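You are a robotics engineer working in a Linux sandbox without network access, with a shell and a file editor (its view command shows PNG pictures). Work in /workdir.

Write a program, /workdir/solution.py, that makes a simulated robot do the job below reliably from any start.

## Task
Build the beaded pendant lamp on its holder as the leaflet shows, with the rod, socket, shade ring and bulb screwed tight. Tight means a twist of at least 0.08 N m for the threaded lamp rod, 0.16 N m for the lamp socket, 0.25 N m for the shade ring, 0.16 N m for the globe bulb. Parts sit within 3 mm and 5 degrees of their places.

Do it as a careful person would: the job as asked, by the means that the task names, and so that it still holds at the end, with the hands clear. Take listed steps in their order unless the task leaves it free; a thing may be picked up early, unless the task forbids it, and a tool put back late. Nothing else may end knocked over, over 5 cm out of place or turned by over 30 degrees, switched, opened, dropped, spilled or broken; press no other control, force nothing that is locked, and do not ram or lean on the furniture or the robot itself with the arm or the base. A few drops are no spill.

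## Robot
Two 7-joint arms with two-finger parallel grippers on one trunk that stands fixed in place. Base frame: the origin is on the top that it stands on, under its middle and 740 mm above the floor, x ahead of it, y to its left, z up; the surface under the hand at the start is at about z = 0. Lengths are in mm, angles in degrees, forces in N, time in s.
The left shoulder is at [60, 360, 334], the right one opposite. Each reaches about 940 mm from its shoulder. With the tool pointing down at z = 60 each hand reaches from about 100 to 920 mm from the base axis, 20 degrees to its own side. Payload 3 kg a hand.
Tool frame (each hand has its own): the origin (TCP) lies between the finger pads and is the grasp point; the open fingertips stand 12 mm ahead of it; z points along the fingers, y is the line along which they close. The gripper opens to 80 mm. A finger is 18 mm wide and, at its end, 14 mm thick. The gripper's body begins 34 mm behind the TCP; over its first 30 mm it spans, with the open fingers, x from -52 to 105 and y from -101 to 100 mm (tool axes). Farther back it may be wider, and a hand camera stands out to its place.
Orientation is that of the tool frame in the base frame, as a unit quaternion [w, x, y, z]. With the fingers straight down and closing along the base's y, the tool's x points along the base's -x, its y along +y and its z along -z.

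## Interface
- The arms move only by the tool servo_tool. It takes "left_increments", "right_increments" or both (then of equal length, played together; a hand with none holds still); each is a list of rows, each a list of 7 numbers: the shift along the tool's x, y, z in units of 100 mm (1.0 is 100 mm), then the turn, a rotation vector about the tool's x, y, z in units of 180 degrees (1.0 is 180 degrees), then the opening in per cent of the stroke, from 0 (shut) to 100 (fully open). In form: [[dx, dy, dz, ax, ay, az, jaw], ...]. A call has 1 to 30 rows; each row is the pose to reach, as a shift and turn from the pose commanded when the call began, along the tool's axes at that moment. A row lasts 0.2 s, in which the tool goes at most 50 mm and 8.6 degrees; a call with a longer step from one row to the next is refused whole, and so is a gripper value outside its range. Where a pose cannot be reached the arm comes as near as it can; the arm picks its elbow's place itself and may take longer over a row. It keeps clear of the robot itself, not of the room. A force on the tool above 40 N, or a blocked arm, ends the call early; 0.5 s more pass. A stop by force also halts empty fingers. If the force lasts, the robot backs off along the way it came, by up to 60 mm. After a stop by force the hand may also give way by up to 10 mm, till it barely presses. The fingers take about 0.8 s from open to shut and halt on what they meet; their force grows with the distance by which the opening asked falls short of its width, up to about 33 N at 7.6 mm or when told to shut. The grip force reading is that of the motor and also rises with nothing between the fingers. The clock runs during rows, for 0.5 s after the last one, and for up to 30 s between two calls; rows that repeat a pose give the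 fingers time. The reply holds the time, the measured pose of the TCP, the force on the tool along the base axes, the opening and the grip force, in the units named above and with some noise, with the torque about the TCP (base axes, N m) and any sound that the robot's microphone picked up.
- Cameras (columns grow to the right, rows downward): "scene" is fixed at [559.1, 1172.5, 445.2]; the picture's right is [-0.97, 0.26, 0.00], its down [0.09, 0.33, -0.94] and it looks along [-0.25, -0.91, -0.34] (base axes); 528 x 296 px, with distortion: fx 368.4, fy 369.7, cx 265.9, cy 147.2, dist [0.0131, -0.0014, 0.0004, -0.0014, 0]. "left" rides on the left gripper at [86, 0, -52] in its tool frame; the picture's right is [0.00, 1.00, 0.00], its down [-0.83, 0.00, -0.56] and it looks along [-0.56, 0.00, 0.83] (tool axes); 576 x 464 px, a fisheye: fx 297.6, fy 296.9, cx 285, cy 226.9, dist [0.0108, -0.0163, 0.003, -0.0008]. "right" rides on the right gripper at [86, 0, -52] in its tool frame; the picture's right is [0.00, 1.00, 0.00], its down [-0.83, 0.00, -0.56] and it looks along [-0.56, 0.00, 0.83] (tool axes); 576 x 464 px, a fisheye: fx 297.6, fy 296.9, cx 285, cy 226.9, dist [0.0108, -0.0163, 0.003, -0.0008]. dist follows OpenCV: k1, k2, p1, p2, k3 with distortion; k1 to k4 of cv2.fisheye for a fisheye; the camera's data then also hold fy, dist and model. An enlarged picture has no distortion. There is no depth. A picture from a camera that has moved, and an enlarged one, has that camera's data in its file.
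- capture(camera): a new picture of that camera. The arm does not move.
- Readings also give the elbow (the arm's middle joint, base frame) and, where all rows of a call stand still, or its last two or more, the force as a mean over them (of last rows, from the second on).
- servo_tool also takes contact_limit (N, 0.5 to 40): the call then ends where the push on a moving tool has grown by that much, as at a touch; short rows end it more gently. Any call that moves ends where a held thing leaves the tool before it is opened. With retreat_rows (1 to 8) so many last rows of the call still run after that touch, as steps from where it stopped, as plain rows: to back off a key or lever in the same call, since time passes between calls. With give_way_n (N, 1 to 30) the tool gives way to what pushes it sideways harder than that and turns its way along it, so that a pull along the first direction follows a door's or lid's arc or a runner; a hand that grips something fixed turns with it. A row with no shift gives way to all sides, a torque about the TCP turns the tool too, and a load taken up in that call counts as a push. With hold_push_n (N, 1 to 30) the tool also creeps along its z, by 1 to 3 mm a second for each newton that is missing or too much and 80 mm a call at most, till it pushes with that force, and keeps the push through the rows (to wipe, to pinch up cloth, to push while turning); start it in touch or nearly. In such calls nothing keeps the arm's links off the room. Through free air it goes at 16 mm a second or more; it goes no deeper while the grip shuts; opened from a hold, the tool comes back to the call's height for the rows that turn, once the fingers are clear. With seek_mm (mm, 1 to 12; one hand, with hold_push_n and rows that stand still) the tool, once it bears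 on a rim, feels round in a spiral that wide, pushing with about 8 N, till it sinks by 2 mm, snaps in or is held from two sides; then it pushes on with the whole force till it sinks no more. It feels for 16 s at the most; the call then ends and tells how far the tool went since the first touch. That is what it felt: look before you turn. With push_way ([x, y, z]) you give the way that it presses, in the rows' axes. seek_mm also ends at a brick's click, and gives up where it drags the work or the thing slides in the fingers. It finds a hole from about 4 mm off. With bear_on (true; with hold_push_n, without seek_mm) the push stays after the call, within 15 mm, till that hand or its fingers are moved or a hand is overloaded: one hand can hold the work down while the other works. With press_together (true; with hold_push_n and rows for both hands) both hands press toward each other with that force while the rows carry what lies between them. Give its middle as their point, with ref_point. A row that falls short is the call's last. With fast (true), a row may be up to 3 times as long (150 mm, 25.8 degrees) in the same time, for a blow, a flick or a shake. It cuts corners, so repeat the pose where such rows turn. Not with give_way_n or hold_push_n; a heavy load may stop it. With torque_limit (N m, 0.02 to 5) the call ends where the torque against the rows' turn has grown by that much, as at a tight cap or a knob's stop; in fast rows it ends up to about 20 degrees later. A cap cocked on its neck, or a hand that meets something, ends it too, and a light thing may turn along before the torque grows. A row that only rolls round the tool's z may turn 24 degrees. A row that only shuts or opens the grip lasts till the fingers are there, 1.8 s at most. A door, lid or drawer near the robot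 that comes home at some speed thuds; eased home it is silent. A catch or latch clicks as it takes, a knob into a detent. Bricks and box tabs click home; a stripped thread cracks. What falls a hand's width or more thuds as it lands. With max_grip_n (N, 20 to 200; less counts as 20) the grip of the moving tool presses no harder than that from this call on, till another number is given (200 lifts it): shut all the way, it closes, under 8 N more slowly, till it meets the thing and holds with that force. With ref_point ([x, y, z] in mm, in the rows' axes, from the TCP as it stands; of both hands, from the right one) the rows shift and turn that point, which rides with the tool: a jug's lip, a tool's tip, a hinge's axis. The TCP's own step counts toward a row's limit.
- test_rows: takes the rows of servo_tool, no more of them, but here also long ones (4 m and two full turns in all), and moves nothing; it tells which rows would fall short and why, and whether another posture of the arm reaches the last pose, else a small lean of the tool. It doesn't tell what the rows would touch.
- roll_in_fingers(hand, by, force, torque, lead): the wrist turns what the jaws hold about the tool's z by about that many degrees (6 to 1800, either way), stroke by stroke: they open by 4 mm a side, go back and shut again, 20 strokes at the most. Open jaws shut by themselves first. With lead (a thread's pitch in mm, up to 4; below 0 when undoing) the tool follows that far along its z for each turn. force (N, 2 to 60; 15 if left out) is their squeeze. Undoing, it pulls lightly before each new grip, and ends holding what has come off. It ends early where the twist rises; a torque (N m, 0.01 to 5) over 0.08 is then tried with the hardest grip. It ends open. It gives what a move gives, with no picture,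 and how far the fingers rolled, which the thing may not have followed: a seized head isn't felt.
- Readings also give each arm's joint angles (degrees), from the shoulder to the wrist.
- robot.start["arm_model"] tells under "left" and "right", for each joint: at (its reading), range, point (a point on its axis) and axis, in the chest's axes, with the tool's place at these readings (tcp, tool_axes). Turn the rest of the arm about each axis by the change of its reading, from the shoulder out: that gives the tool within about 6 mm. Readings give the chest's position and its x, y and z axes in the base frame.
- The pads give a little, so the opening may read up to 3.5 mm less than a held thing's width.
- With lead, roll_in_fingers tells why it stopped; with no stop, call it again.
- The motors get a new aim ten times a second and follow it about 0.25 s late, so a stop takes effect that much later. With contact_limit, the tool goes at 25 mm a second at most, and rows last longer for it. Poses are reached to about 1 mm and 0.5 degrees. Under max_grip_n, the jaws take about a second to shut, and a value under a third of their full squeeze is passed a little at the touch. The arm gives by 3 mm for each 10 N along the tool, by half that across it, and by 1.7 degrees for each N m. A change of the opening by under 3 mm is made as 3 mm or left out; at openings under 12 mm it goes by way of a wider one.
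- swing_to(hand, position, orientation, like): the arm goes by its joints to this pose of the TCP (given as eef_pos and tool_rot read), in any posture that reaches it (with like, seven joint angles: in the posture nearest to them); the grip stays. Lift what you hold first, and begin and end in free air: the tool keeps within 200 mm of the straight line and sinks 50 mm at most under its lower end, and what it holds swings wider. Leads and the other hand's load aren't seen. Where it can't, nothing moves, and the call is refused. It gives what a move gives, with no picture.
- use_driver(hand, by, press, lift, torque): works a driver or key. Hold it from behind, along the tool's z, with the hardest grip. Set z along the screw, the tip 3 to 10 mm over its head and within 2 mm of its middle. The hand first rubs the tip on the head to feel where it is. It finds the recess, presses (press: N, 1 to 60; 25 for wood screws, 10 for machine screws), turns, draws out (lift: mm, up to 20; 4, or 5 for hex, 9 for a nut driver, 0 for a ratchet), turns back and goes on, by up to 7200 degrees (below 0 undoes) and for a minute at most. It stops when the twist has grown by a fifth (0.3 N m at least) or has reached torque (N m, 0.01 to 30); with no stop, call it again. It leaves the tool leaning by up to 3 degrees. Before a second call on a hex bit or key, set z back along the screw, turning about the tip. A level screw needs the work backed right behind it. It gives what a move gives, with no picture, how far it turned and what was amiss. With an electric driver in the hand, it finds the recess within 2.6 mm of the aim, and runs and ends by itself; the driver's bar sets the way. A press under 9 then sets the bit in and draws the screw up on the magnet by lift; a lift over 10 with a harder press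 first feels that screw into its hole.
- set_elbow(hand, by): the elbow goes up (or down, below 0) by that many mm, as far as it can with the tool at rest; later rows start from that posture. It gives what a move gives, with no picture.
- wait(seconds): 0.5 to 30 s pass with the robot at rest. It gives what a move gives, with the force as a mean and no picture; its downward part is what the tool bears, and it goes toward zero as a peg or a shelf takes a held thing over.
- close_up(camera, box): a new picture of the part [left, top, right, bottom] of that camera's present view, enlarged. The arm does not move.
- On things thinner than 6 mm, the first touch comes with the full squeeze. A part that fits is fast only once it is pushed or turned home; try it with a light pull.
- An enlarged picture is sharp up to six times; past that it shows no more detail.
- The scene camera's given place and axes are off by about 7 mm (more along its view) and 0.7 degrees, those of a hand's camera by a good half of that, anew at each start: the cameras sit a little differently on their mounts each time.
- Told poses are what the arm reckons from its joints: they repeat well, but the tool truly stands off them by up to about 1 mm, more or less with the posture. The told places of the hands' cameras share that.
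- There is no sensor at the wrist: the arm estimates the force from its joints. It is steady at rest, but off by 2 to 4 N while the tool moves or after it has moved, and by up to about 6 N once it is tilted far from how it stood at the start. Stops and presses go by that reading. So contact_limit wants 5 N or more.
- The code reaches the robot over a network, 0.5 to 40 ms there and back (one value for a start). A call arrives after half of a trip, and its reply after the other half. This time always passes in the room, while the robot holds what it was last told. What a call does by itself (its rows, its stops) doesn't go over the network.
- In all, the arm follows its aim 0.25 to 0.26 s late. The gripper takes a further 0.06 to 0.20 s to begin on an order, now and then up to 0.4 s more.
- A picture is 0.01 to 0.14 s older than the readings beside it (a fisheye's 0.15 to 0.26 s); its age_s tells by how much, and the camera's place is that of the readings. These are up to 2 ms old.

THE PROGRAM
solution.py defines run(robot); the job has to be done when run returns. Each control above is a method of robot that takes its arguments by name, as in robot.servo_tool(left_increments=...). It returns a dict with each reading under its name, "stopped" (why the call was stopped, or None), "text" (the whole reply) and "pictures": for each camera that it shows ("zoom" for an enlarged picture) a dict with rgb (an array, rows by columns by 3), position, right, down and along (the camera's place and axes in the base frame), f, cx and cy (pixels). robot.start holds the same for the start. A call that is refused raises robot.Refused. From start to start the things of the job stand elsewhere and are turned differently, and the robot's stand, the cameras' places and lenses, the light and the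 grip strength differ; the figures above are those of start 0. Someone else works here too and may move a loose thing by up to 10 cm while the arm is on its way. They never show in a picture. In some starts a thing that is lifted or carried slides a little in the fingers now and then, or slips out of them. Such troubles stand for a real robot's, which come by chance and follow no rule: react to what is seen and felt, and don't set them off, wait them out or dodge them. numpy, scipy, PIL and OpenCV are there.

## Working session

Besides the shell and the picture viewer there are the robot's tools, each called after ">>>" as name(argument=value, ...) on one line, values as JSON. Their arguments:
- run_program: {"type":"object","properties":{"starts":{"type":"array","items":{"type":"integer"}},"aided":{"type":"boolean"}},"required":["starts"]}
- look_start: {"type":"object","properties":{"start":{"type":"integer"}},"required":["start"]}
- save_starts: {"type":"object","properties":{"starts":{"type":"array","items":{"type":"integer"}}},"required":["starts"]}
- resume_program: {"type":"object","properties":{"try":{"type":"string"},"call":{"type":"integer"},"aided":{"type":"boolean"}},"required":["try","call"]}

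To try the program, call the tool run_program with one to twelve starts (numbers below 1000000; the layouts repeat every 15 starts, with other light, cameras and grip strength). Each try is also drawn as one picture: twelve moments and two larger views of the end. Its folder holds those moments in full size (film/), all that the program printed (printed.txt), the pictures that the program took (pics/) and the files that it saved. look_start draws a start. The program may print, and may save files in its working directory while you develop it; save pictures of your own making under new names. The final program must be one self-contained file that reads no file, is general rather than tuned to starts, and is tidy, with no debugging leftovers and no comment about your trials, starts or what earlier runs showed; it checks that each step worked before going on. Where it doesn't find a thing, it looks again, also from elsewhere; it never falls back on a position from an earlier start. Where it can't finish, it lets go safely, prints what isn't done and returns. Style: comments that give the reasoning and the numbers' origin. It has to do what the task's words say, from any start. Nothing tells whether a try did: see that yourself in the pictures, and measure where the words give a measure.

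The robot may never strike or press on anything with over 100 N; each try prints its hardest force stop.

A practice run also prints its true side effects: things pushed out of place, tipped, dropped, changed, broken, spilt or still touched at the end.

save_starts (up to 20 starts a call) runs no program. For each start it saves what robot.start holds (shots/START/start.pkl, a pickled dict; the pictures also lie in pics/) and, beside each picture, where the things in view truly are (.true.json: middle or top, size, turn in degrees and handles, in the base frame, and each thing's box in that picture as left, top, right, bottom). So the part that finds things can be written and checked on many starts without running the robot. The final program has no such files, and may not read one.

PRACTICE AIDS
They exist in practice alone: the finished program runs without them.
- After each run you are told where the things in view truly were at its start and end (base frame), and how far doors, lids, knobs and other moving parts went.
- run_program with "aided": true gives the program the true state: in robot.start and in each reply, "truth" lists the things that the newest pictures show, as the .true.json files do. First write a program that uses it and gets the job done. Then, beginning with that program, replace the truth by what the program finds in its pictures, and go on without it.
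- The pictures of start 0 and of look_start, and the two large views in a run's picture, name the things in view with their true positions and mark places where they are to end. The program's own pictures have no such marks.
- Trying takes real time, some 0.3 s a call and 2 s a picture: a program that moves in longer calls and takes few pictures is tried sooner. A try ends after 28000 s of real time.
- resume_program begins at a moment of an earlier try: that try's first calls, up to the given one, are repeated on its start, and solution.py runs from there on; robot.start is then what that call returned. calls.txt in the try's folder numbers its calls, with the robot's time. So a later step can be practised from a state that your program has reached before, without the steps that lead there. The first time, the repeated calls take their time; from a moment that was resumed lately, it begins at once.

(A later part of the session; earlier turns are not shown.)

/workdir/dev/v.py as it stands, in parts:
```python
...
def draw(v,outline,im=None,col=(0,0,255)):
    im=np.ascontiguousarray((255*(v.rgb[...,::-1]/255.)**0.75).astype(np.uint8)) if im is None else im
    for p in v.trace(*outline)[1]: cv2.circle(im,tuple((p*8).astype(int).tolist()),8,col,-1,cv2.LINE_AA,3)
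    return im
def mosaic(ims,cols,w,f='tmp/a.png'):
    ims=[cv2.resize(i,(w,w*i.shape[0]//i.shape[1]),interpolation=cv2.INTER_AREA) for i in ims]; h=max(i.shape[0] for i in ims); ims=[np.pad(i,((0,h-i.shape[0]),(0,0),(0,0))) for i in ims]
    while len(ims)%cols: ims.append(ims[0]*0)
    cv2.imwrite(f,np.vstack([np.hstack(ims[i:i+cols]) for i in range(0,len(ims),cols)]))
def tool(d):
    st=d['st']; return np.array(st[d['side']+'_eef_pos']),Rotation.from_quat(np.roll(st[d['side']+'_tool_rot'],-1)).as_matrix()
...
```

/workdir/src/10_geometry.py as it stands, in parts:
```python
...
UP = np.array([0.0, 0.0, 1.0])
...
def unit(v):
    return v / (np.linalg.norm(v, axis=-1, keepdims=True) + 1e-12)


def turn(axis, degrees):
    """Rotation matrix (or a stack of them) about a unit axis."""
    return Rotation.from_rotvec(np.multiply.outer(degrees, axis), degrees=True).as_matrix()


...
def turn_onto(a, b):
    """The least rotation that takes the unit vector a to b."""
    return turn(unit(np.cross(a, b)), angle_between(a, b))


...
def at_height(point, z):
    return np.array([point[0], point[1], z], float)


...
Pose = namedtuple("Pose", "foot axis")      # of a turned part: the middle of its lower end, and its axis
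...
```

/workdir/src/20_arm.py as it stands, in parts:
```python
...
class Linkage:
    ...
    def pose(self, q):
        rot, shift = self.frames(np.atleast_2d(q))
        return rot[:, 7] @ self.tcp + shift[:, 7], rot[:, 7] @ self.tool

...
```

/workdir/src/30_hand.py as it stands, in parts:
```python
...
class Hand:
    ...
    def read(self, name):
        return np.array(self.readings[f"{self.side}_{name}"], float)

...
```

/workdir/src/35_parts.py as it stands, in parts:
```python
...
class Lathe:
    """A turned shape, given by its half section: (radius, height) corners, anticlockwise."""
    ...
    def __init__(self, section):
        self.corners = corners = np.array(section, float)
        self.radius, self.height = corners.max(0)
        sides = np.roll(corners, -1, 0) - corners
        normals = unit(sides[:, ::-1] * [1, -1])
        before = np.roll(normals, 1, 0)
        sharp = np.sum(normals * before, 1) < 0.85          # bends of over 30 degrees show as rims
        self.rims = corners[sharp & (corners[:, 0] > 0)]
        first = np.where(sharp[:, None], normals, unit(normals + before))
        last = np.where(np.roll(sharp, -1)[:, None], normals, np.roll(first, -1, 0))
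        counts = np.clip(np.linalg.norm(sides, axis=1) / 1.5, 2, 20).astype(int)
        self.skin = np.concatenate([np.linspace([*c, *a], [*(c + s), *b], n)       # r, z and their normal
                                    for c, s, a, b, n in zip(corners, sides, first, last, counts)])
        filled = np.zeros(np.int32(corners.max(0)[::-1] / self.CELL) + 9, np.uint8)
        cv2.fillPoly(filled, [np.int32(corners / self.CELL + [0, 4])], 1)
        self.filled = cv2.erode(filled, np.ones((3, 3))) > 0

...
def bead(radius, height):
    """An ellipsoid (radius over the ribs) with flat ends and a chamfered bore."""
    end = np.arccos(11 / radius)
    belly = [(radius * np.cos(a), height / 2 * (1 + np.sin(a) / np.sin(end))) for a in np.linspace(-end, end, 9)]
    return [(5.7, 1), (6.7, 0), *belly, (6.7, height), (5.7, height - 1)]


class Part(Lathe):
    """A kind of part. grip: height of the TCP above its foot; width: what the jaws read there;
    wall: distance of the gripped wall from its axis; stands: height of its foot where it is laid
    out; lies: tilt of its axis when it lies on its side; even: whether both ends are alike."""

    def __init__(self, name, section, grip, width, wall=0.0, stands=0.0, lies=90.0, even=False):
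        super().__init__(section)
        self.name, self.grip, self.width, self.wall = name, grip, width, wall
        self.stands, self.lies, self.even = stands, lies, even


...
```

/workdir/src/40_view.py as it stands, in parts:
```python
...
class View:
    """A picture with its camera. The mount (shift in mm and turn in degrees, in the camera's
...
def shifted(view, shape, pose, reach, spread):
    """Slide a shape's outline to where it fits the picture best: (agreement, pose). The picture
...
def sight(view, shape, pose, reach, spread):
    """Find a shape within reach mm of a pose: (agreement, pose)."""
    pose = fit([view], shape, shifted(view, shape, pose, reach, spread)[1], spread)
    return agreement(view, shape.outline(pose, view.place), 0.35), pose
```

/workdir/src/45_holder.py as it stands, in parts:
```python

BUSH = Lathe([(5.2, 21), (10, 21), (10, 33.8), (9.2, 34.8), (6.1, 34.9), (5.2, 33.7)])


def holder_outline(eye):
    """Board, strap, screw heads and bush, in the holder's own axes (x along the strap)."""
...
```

View /workdir/tmp/a.png

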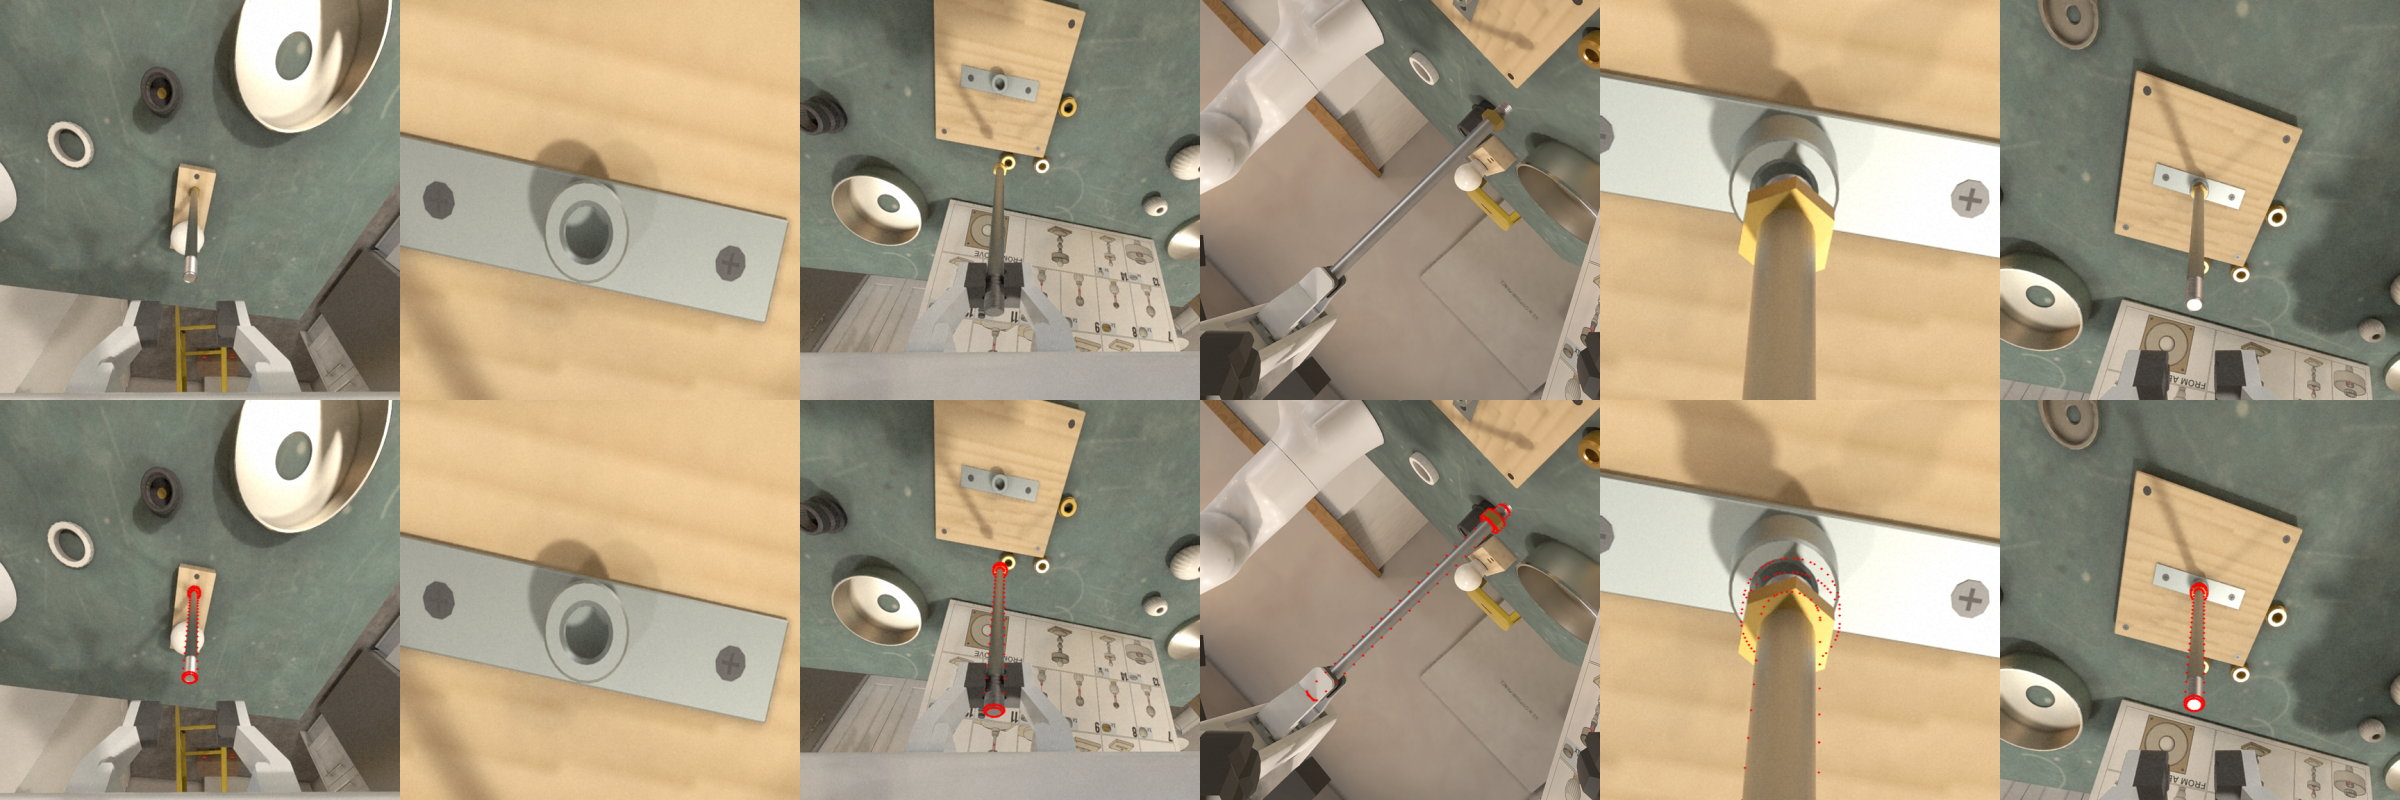

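```bash
cd /workdir && python - <<'EOF'
p='src/35_parts.py'; s=open(p).read()
s=s.replace("/ 1.5, 2, 20)","/ 1.5, 2, 60)")
a=s.index('class Part(Lathe):')
s=s[:a]+'''class Nut:
    """The lower end of the rod, with its hexagon nut turned by yaw degrees."""

    SHAFT = Lathe([(0, 16), (5, 16), (5, 46), (0, 46)])
    SHAFT.rims = SHAFT.rims[:0]
    height = 30.0

    def __init__(self, yaw):
        self.corners = 8.1 * turn(UP, yaw + np.arange(0, 361, 60.0))[..., 0]       # 14 mm across the flats

    def outline(self, pose, eye):
        tilt = turn_onto(UP, pose.axis)
        ahead = unit(at_height((eye - pose.foot) @ tilt, 0))
        points, along = [], []
        for a, b in zip(self.corners, self.corners[1:]):
            for z in (13, 16) if (a + b) @ ahead > 5 else (16,):
                edge = np.linspace(a, b, 12)[1:-1]
                edge = edge[(edge @ ahead > 0) | (np.abs(edge @ np.cross(UP, ahead)) > 5.8)]     # not behind the rod
                points.append((edge + z * UP) @ tilt.T + pose.foot)
                along.append(np.tile(tilt @ unit(b - a), (len(edge), 1)))
        shaft = self.SHAFT.outline(pose, eye)
        return np.concatenate([*points, shaft[0]]), np.concatenate([*along, shaft[1]])


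class Part(Lathe):
    """A kind of part. grip: where along its axis the pads take it; width: what the jaws read
    there; wall: distance of the gripped wall from its axis; stands: height of its foot where it is
    laid out; lies: the tilts at which it can rest when fallen; even: whether both ends are alike."""

    def __init__(self, name, section, grip, width, wall=0.0, stands=0.0, lies=(), even=False):
        super().__init__(section)
        self.name, self.grip, self.width, self.wall = name, grip, width, wall
        self.stands, self.lies, self.even = stands, lies, even

    def middle(self, pose):
        return pose.foot + pose.axis * self.height / 2

    def resting(self, place, axis, level):
        """The pose with its middle over that place and its lowest point at that level."""
        lowest = (self.corners @ [-np.hypot(*axis[:2]), axis[2]]).min()
        return Pose(at_height(place - axis * self.height / 2, level - lowest), axis)

    def balls(self, pose):
        """Balls that wrap it."""
        size = max(min(self.radius, self.height / 2), 10)
        ring = (self.radius - size) * turn(UP, np.arange(0, 360, 30.0))[..., 0] if self.radius > size + 4 else [0 * UP]
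        heights = np.linspace(min(size, self.height / 2), max(self.height - size, self.height / 2), int(self.height / size))
        centres = np.array([out + z * UP for out in ring for z in set(heights)])
        return np.c_[centres @ turn_onto(UP, pose.axis).T + pose.foot, np.full(len(centres), size * 1.25)]


# The sections were measured in calibrated close-ups; they are good to about 0.2 mm.
ROD = Part("rod", [(0, 0), (4, 0), (5, 1), (5, 13), (7.5, 13), (7.5, 16), (5, 16), (5, 193), (4, 194), (0, 194)],
           grip=181, width=9.6, stands=14, lies=[91])
CANOPY = Part("canopy", [(5.6, 27), (57, 8), (57, 0), (60, 0), (60, 11), (14, 28.5), (14, 38.9), (13, 40),
                         (6.6, 40), (5.6, 39)], grip=41.5, width=27, lies=[148])
COLLAR = Part("collar", [(5.6, 1), (6.6, 0), (10.5, 0), (12, 1.5), (12, 10.5), (10.5, 12), (6.6, 12), (5.6, 11)],
              grip=6, width=23, lies=[90], even=True)
LARGE = Part("large bead", bead(25.8, 42), grip=22, width=50, lies=[40, 65, 90], even=True)
MEDIUM = Part("medium bead", bead(21.5, 35), grip=18.5, width=41, lies=[40, 65, 90], even=True)
SMALL = Part("small bead", bead(17, 28), grip=15, width=32.5, lies=[40, 65, 90], even=True)
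CUP = Part("socket cup", [(5.6, 0), (22.5, 0), (23.5, 1), (23.5, 13.5), (23, 14), (21, 14), (20, 13), (20, 3.7),
                          (5.6, 3.7)], grip=7, width=46, lies=[90, 180])
SOCKET = Part("socket", [(5, 0), (18.8, 0), (18.8, 13), (23, 13), (23, 15), (18.8, 15), (18.8, 46.5), (17.3, 48),
                         (14.6, 48), (13.4, 46.8), (13.4, 26), (5, 26)], grip=40, width=37, lies=[97.5, 180])
SHADE = Part("shade", [(19.4, 0), (70, 0), (70, 40), (67, 40), (66.5, 3.5), (19.4, 3.5)],
             grip=31, width=2.5, wall=68.5, lies=[180])
RING = Part("shade ring", [(19.4, 0), (25.3, 0), (26, 1), (26, 12), (25.3, 13), (20.4, 13), (19.4, 11.8)],
            grip=6.5, width=51, lies=[90], even=True)
BULB = Part("bulb", [(0, 0), (9.5, 0), (12.3, 3), (12.3, 21), (14.7, 21),
                     *[(24 * np.cos(a), 52.5 + 24 * np.sin(a)) for a in np.radians(np.linspace(-42, 90, 12))]],
            grip=53, width=46, stands=6, lies=[77])

BUSH = Lathe([(5.2, 21), (10, 21), (10, 33.8), (9.2, 34.8), (6.1, 34.9), (5.2, 33.7)])
TIP = Lathe([(0, 174), (5, 174), (5, 193), (4, 194), (0, 194)])         # the rod's upper end
TIP.rims = TIP.rims[1:]

# The leaflet's steps. seat: height of the part's foot on the lamp; lead: its thread's pitch;
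# thread: how far it screws in; torque: what the wrist tightens it with, which is 1.6 to 1.9 times
# what the task asks, as the arm only estimates it.
Step = namedtuple("Step", "part seat lead thread torque", defaults=(0, 0, 0))
STEPS = [Step(ROD, 22, 1.0, 6, 0.14), Step(CANOPY, 18), Step(COLLAR, 58), Step(LARGE, 70), Step(COLLAR, 112),
         Step(MEDIUM, 124), Step(COLLAR, 159), Step(SMALL, 171), Step(CUP, 199), Step(SOCKET, 204, 1.0, 4, 0.3),
         Step(SHADE, 219), Step(RING, 222, 2.0, 6, 0.4), Step(BULB, 230, 3.6, 9, 0.3)]
'''
open(p,'w').write(s)
p='src/45_holder.py'; s=open(p).read()
s=s.replace("BUSH = Lathe([(5.2, 21), (10, 21), (10, 33.8), (9.2, 34.8), (6.1, 34.9), (5.2, 33.7)])\n\n\n","")
open(p,'w').write(s)
EOF
cat > dev/m14.py <<'EOF'
exec(open('dev/v.py').read())
D=pickle.load(open('tmp/data28.pkl','rb')); ims=[]; M=dict(zip(('left','right'),np.load('tmp/mount28.npy')))
for d in D:
    if d['name']!='threaded lamp rod' or d['tag']=='target': continue
    v=View(d['zoom'],M[d['side']]); T,A=tool(d); print(d['tag'],T,d['P'],v.place)
    foot={'last':np.array([400,-314,14.]),'after':np.array([270,15,22.])}.get(d['tag'],T-181*UP if d['tag']!='side' else d['P']-97*UP)
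    S=ROD
    if d['tag']=='foot':
        r=[(shifted(v,Nut(y),Pose(foot,UP),5,(3,1,0.3))[0],y) for y in range(0,60,5)]; print(np.round(r,2).T); S=Nut(max(r)[1])
        print('bush',sight(v,BUSH,Pose(at_height(foot,0),UP),5,(3,.3,.1)))
    a,p=sight(v,S,Pose(foot,UP),5,(3,1,0.3)); print(a,p)
    ims+= [draw(v,S.outline(p,v.place))]
mosaic(ims,len(ims),400)
EOF
python dev/m14.py
```

```text
last [ 399.9 -314.5  244.6] [ 400. -314.  111.] [ 389.1  -225.22  306.89]
0.6617016681814943 Pose(foot=array([ 399.07, -314.53,   12.8 ]), axis=array([-0.,  0.,  1.]))
held [355.1  29.2 249.3] [354.69  29.23 165.  ] [266.51  18.36 311.84]
0.5952629029969773 Pose(foot=array([356.31,  31.21,  67.16]), axis=array([ 0.  , -0.01,  1.  ]))
side [385.1 218.1 194.1] [354.69  29.23 165.  ] [353.05 305.1  167.41]
0.35862250448036315 Pose(foot=array([357.12,  28.66,  67.2 ]), axis=array([0., 0., 1.]))
foot [269.1  14.2 220.3] [270.   14.3  38. ] [180.72   3.33 282.45]
[[ 0.72  0.67  0.59  0.55  0.5   0.54  0.56  0.58  0.64  0.68  0.72  0.71]
 [ 0.    5.   10.   15.   20.   25.   30.   35.   40.   45.   50.   55.  ]]
bush (np.float64(0.4483935576250527), Pose(foot=array([269.46,  16.11,   0.01]), axis=array([-0., -0.,  1.])))
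0.7114455923015922 Pose(foot=array([269.33,  16.49,  38.93]), axis=array([ 0., -0.,  1.]))
after [269.7  14.6 262.4] [270.   14.3 119. ] [182.69  -6.   324.52]
0.6387047390692941 Pose(foot=array([268.52,  16.34,  21.11]), axis=array([ 0., -0.,  1.]))
```

View /workdir/tmp/a.png

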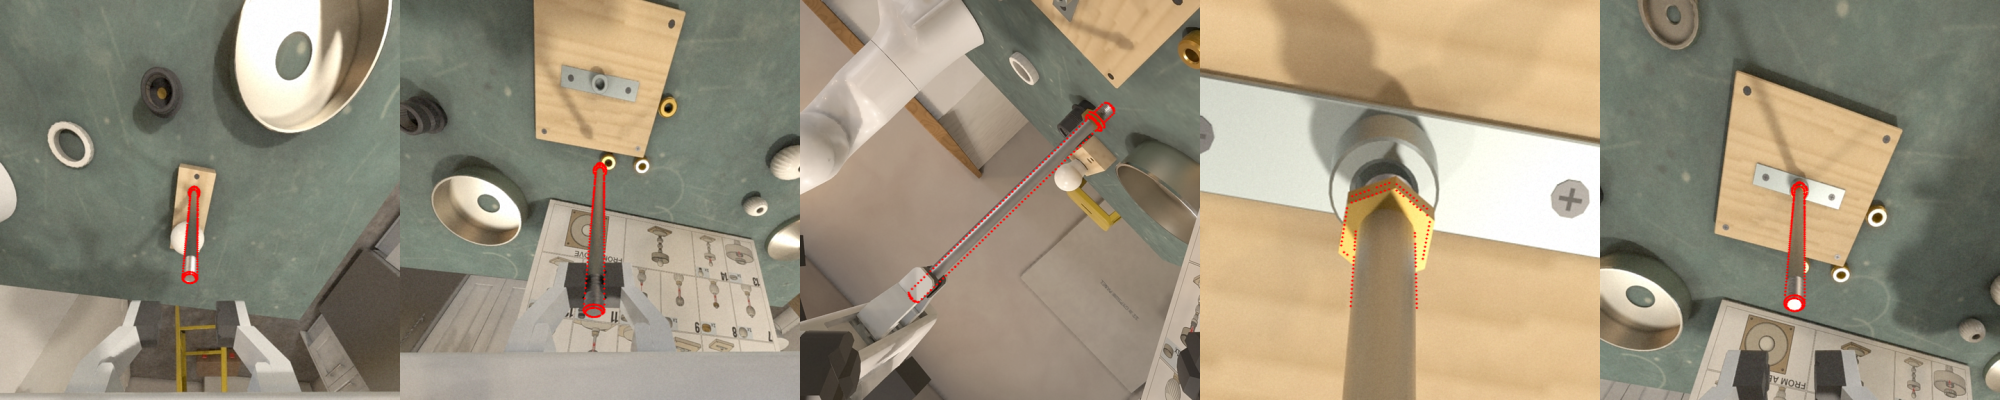

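```bash
cd /workdir && cat > dev/m15.py <<'EOF'
exec(open('dev/v.py').read())
D=pickle.load(open('tmp/data28.pkl','rb')); ims=[]; M=dict(zip(('left','right'),np.load('tmp/mount28.npy')))
d=[d for d in D if d['tag']=='foot'][0]; v=View(d['zoom'],M[d['side']]); T,A=tool(d); best=(0,)
for r in (8.1,8.4,8.7,9.0,9.24,9.5,9.8):
    for y in (50,53,56,59):
        S=Nut(y); S.corners*=r/8.1
        a,p=sight(v,S,Pose(T-181*UP,UP),5,(3,1,0.3))
        if a>best[0]: best=(a,r,y,p,S)
        print(r,y,round(a,2),p.foot,end=' | ')
    print()
ims.append(draw(v,best[4].outline(best[3],v.place)))
d=[d for d in D if d['tag']=='side' and 'rod' in d['name']][0]; v=View(d['zoom'],M[d['side']])
im=draw(v,ROD.outline(Pose(np.array([355,29.5,68.3]),UP),v.place)); ims.append(cv2.resize(im[120:220,390:490],None,fx=6,fy=6,interpolation=cv2.INTER_CUBIC))
ims.append(cv2.resize(v.rgb[120:220,390:490,::-1],None,fx=6,fy=6,interpolation=cv2.INTER_CUBIC))
mosaic(ims,3,600)
EOF
python dev/m15.py
```

```text
8.1 50 0.65 [267.21  16.42  38.93] | 8.1 53 0.68 [268.74  16.31  38.67] | 8.1 56 0.66 [267.6   16.2   38.45] | 8.1 59 0.7 [269.31  16.46  39.  ] | 
8.4 50 0.64 [268.51  16.44  38.66] | 8.4 53 0.64 [267.44  16.52  39.05] | 8.4 56 0.67 [267.54  16.53  39.01] | 8.4 59 0.76 [269.48  16.64  39.41] | 
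8.7 50 0.61 [267.99  16.38  38.56] | 8.7 53 0.73 [270.33  16.72  38.76] | 8.7 56 0.74 [270.02  16.76  38.8 ] | 8.7 59 0.76 [270.04  16.8   38.57] | 
9.0 50 0.69 [270.67  16.75  38.9 ] | 9.0 53 0.72 [270.28  16.74  38.48] | 9.0 56 0.62 [268.33  16.43  38.64] | 9.0 59 0.69 [269.37  16.55  38.64] | 
9.24 50 0.61 [270.97  16.79  39.03] | 9.24 53 0.63 [270.52  16.76  38.6 ] | 9.24 56 0.63 [269.5  16.5  38.4] | 9.24 59 0.62 [268.63  16.28  38.6 ] | 
9.5 50 0.55 [271.21  16.86  39.17] | 9.5 53 0.53 [270.7   16.79  38.96] | 9.5 56 0.63 [268.89  16.19  38.68] | 9.5 59 0.61 [268.95  16.23  38.42] | 
9.8 50 0.54 [269.08  16.39  38.43] | 9.8 53 0.56 [269.08  16.4   38.31] | 9.8 56 0.54 [269.15  16.44  38.26] | 9.8 59 0.55 [269.2   16.43  38.42] | 
```

View /workdir/tmp/a.png

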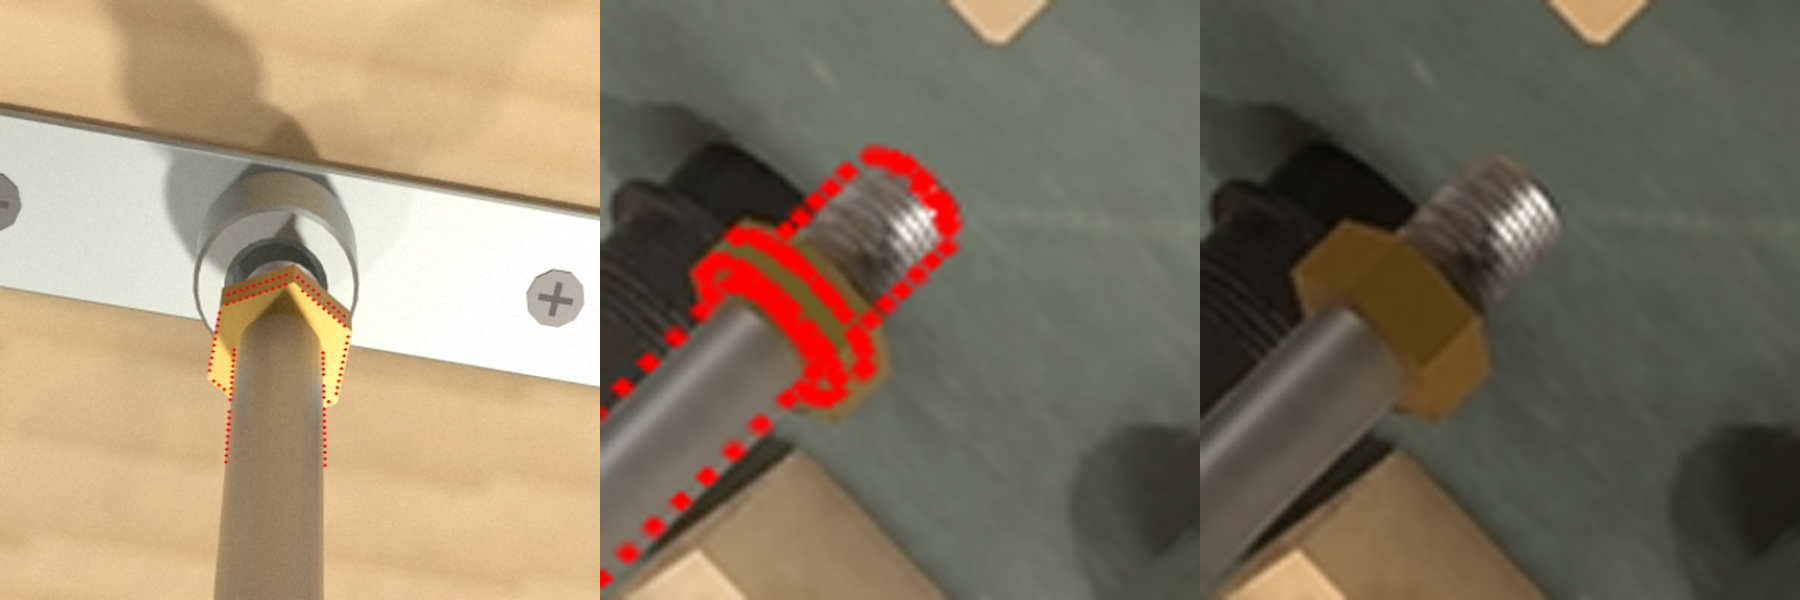

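```bash
cd /workdir && cat > dev/m15.py <<'EOF'
exec(open('dev/v.py').read())
D=pickle.load(open('tmp/data28.pkl','rb')); ims=[]; M=dict(zip(('left','right'),np.load('tmp/mount28.npy')))
d=[d for d in D if d['tag']=='foot'][0]; v=View(d['zoom'],M[d['side']]); T,A=tool(d); best=(0,)
src=open('src/35_parts.py').read(); src=src[src.index('class Nut'):src.index('class Part')]
for lo,hi in ((13,17),(13,18),(13,19),(12,19)):
  exec(src.replace('(13, 16)',f'({lo}, {hi})').replace('(16,)',f'({hi},)').replace('16),',f'{hi}),'))
  for r in (8.4,8.7,9.0,9.24,9.5):
    for y in (54,57,60):
        S=Nut(y); S.corners*=r/8.1
        a,p=sight(v,S,Pose(T-181*UP,UP),5,(3,1,0.3))
        if a>best[0]: best=(a,r,y,p,S,lo,hi)
        print(lo,hi,r,y,round(a,2),p.foot,end=' | ')
    print()
ims.append(draw(v,best[4].outline(best[3],v.place)))
mosaic(ims,1,600)
EOF
python dev/m15.py
```

```text
13 17 8.4 54 0.79 [269.08  16.57  38.97] | 13 17 8.4 57 0.87 [269.1   16.6   39.25] | 13 17 8.4 60 0.87 [269.02  16.61  39.5 ] | 
13 17 8.7 54 0.8 [269.48  16.61  38.91] | 13 17 8.7 57 0.84 [269.63  16.72  38.55] | 13 17 8.7 60 0.86 [269.69  16.75  38.33] | 
13 17 9.0 54 0.76 [269.78  16.66  38.22] | 13 17 9.0 57 0.79 [269.66  16.58  38.02] | 13 17 9.0 60 0.77 [269.6   16.54  38.17] | 
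13 17 9.24 54 0.66 [269.92  16.62  38.41] | 13 17 9.24 57 0.69 [269.72  16.45  38.53] | 13 17 9.24 60 0.69 [269.79  16.41  38.6 ] | 
13 17 9.5 54 0.56 [270.2   16.69  38.86] | 13 17 9.5 57 0.55 [268.56  16.18  38.5 ] | 13 17 9.5 60 0.57 [270.26  16.69  39.01] | 
13 18 8.4 54 0.8 [268.74  16.55  39.05] | 13 18 8.4 57 0.88 [268.65  16.55  39.3 ] | 13 18 8.4 60 0.87 [268.53  16.56  39.63] | 
13 18 8.7 54 0.81 [269.18  16.54  38.74] | 13 18 8.7 57 0.85 [269.23  16.65  38.42] | 13 18 8.7 60 0.86 [269.27  16.68  38.24] | 
13 18 9.0 54 0.76 [269.54  16.66  38.11] | 13 18 9.0 57 0.78 [269.62  16.57  38.11] | 13 18 9.0 60 0.79 [269.59  16.55  38.22] | 
13 18 9.24 54 0.64 [269.7   16.63  38.51] | 13 18 9.24 57 0.67 [269.68  16.55  38.67] | 13 18 9.24 60 0.69 [269.68  16.54  38.69] | 
13 18 9.5 54 0.54 [269.85  16.65  38.79] | 13 18 9.5 57 0.58 [269.84  16.58  38.97] | 13 18 9.5 60 0.51 [268.14  16.17  38.38] | 
13 19 8.4 54 0.79 [268.46  16.57  39.22] | 13 19 8.4 57 0.86 [268.43  16.57  39.41] | 13 19 8.4 60 0.86 [268.46  16.55  39.41] | 
13 19 8.7 54 0.79 [268.97  16.58  38.54] | 13 19 8.7 57 0.83 [269.21  16.66  37.97] | 13 19 8.7 60 0.84 [269.27  16.65  37.84] | 
13 19 9.0 54 0.74 [269.4   16.63  38.13] | 13 19 9.0 57 0.76 [269.47  16.61  38.12] | 13 19 9.0 60 0.76 [269.51  16.6   38.06] | 
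13 19 9.24 54 0.6 [269.52  16.62  38.58] | 13 19 9.24 57 0.54 [267.41  16.01  38.95] | 13 19 9.24 60 0.55 [267.4   16.    38.94] | 
13 19 9.5 54 0.53 [269.71  16.64  38.77] | 13 19 9.5 57 0.56 [269.74  16.59  38.78] | 13 19 9.5 60 0.5 [266.74  15.69  39.27] | 
12 19 8.4 54 0.77 [268.7   16.59  39.09] | 12 19 8.4 57 0.85 [268.62  16.57  39.31] | 12 19 8.4 60 0.84 [268.55  16.53  39.29] | 
12 19 8.7 54 0.79 [269.25  16.62  38.3 ] | 12 19 8.7 57 0.81 [269.3   16.67  37.87] | 12 19 8.7 60 0.82 [269.25  16.65  37.84] | 
12 19 9.0 54 0.73 [269.59  16.63  38.2 ] | 12 19 9.0 57 0.73 [269.61  16.66  38.1 ] | 12 19 9.0 60 0.73 [269.49  16.52  38.09] | 
12 19 9.24 54 0.6 [269.73  16.66  38.56] | 12 19 9.24 57 0.64 [269.75  16.69  38.5 ] | 12 19 9.24 60 0.55 [266.7   15.87  39.2 ] | 
12 19 9.5 54 0.53 [269.94  16.65  38.7 ] | 12 19 9.5 57 0.53 [266.94  15.72  39.31] | 12 19 9.5 60 0.53 [266.93  15.7   39.24] | 
```

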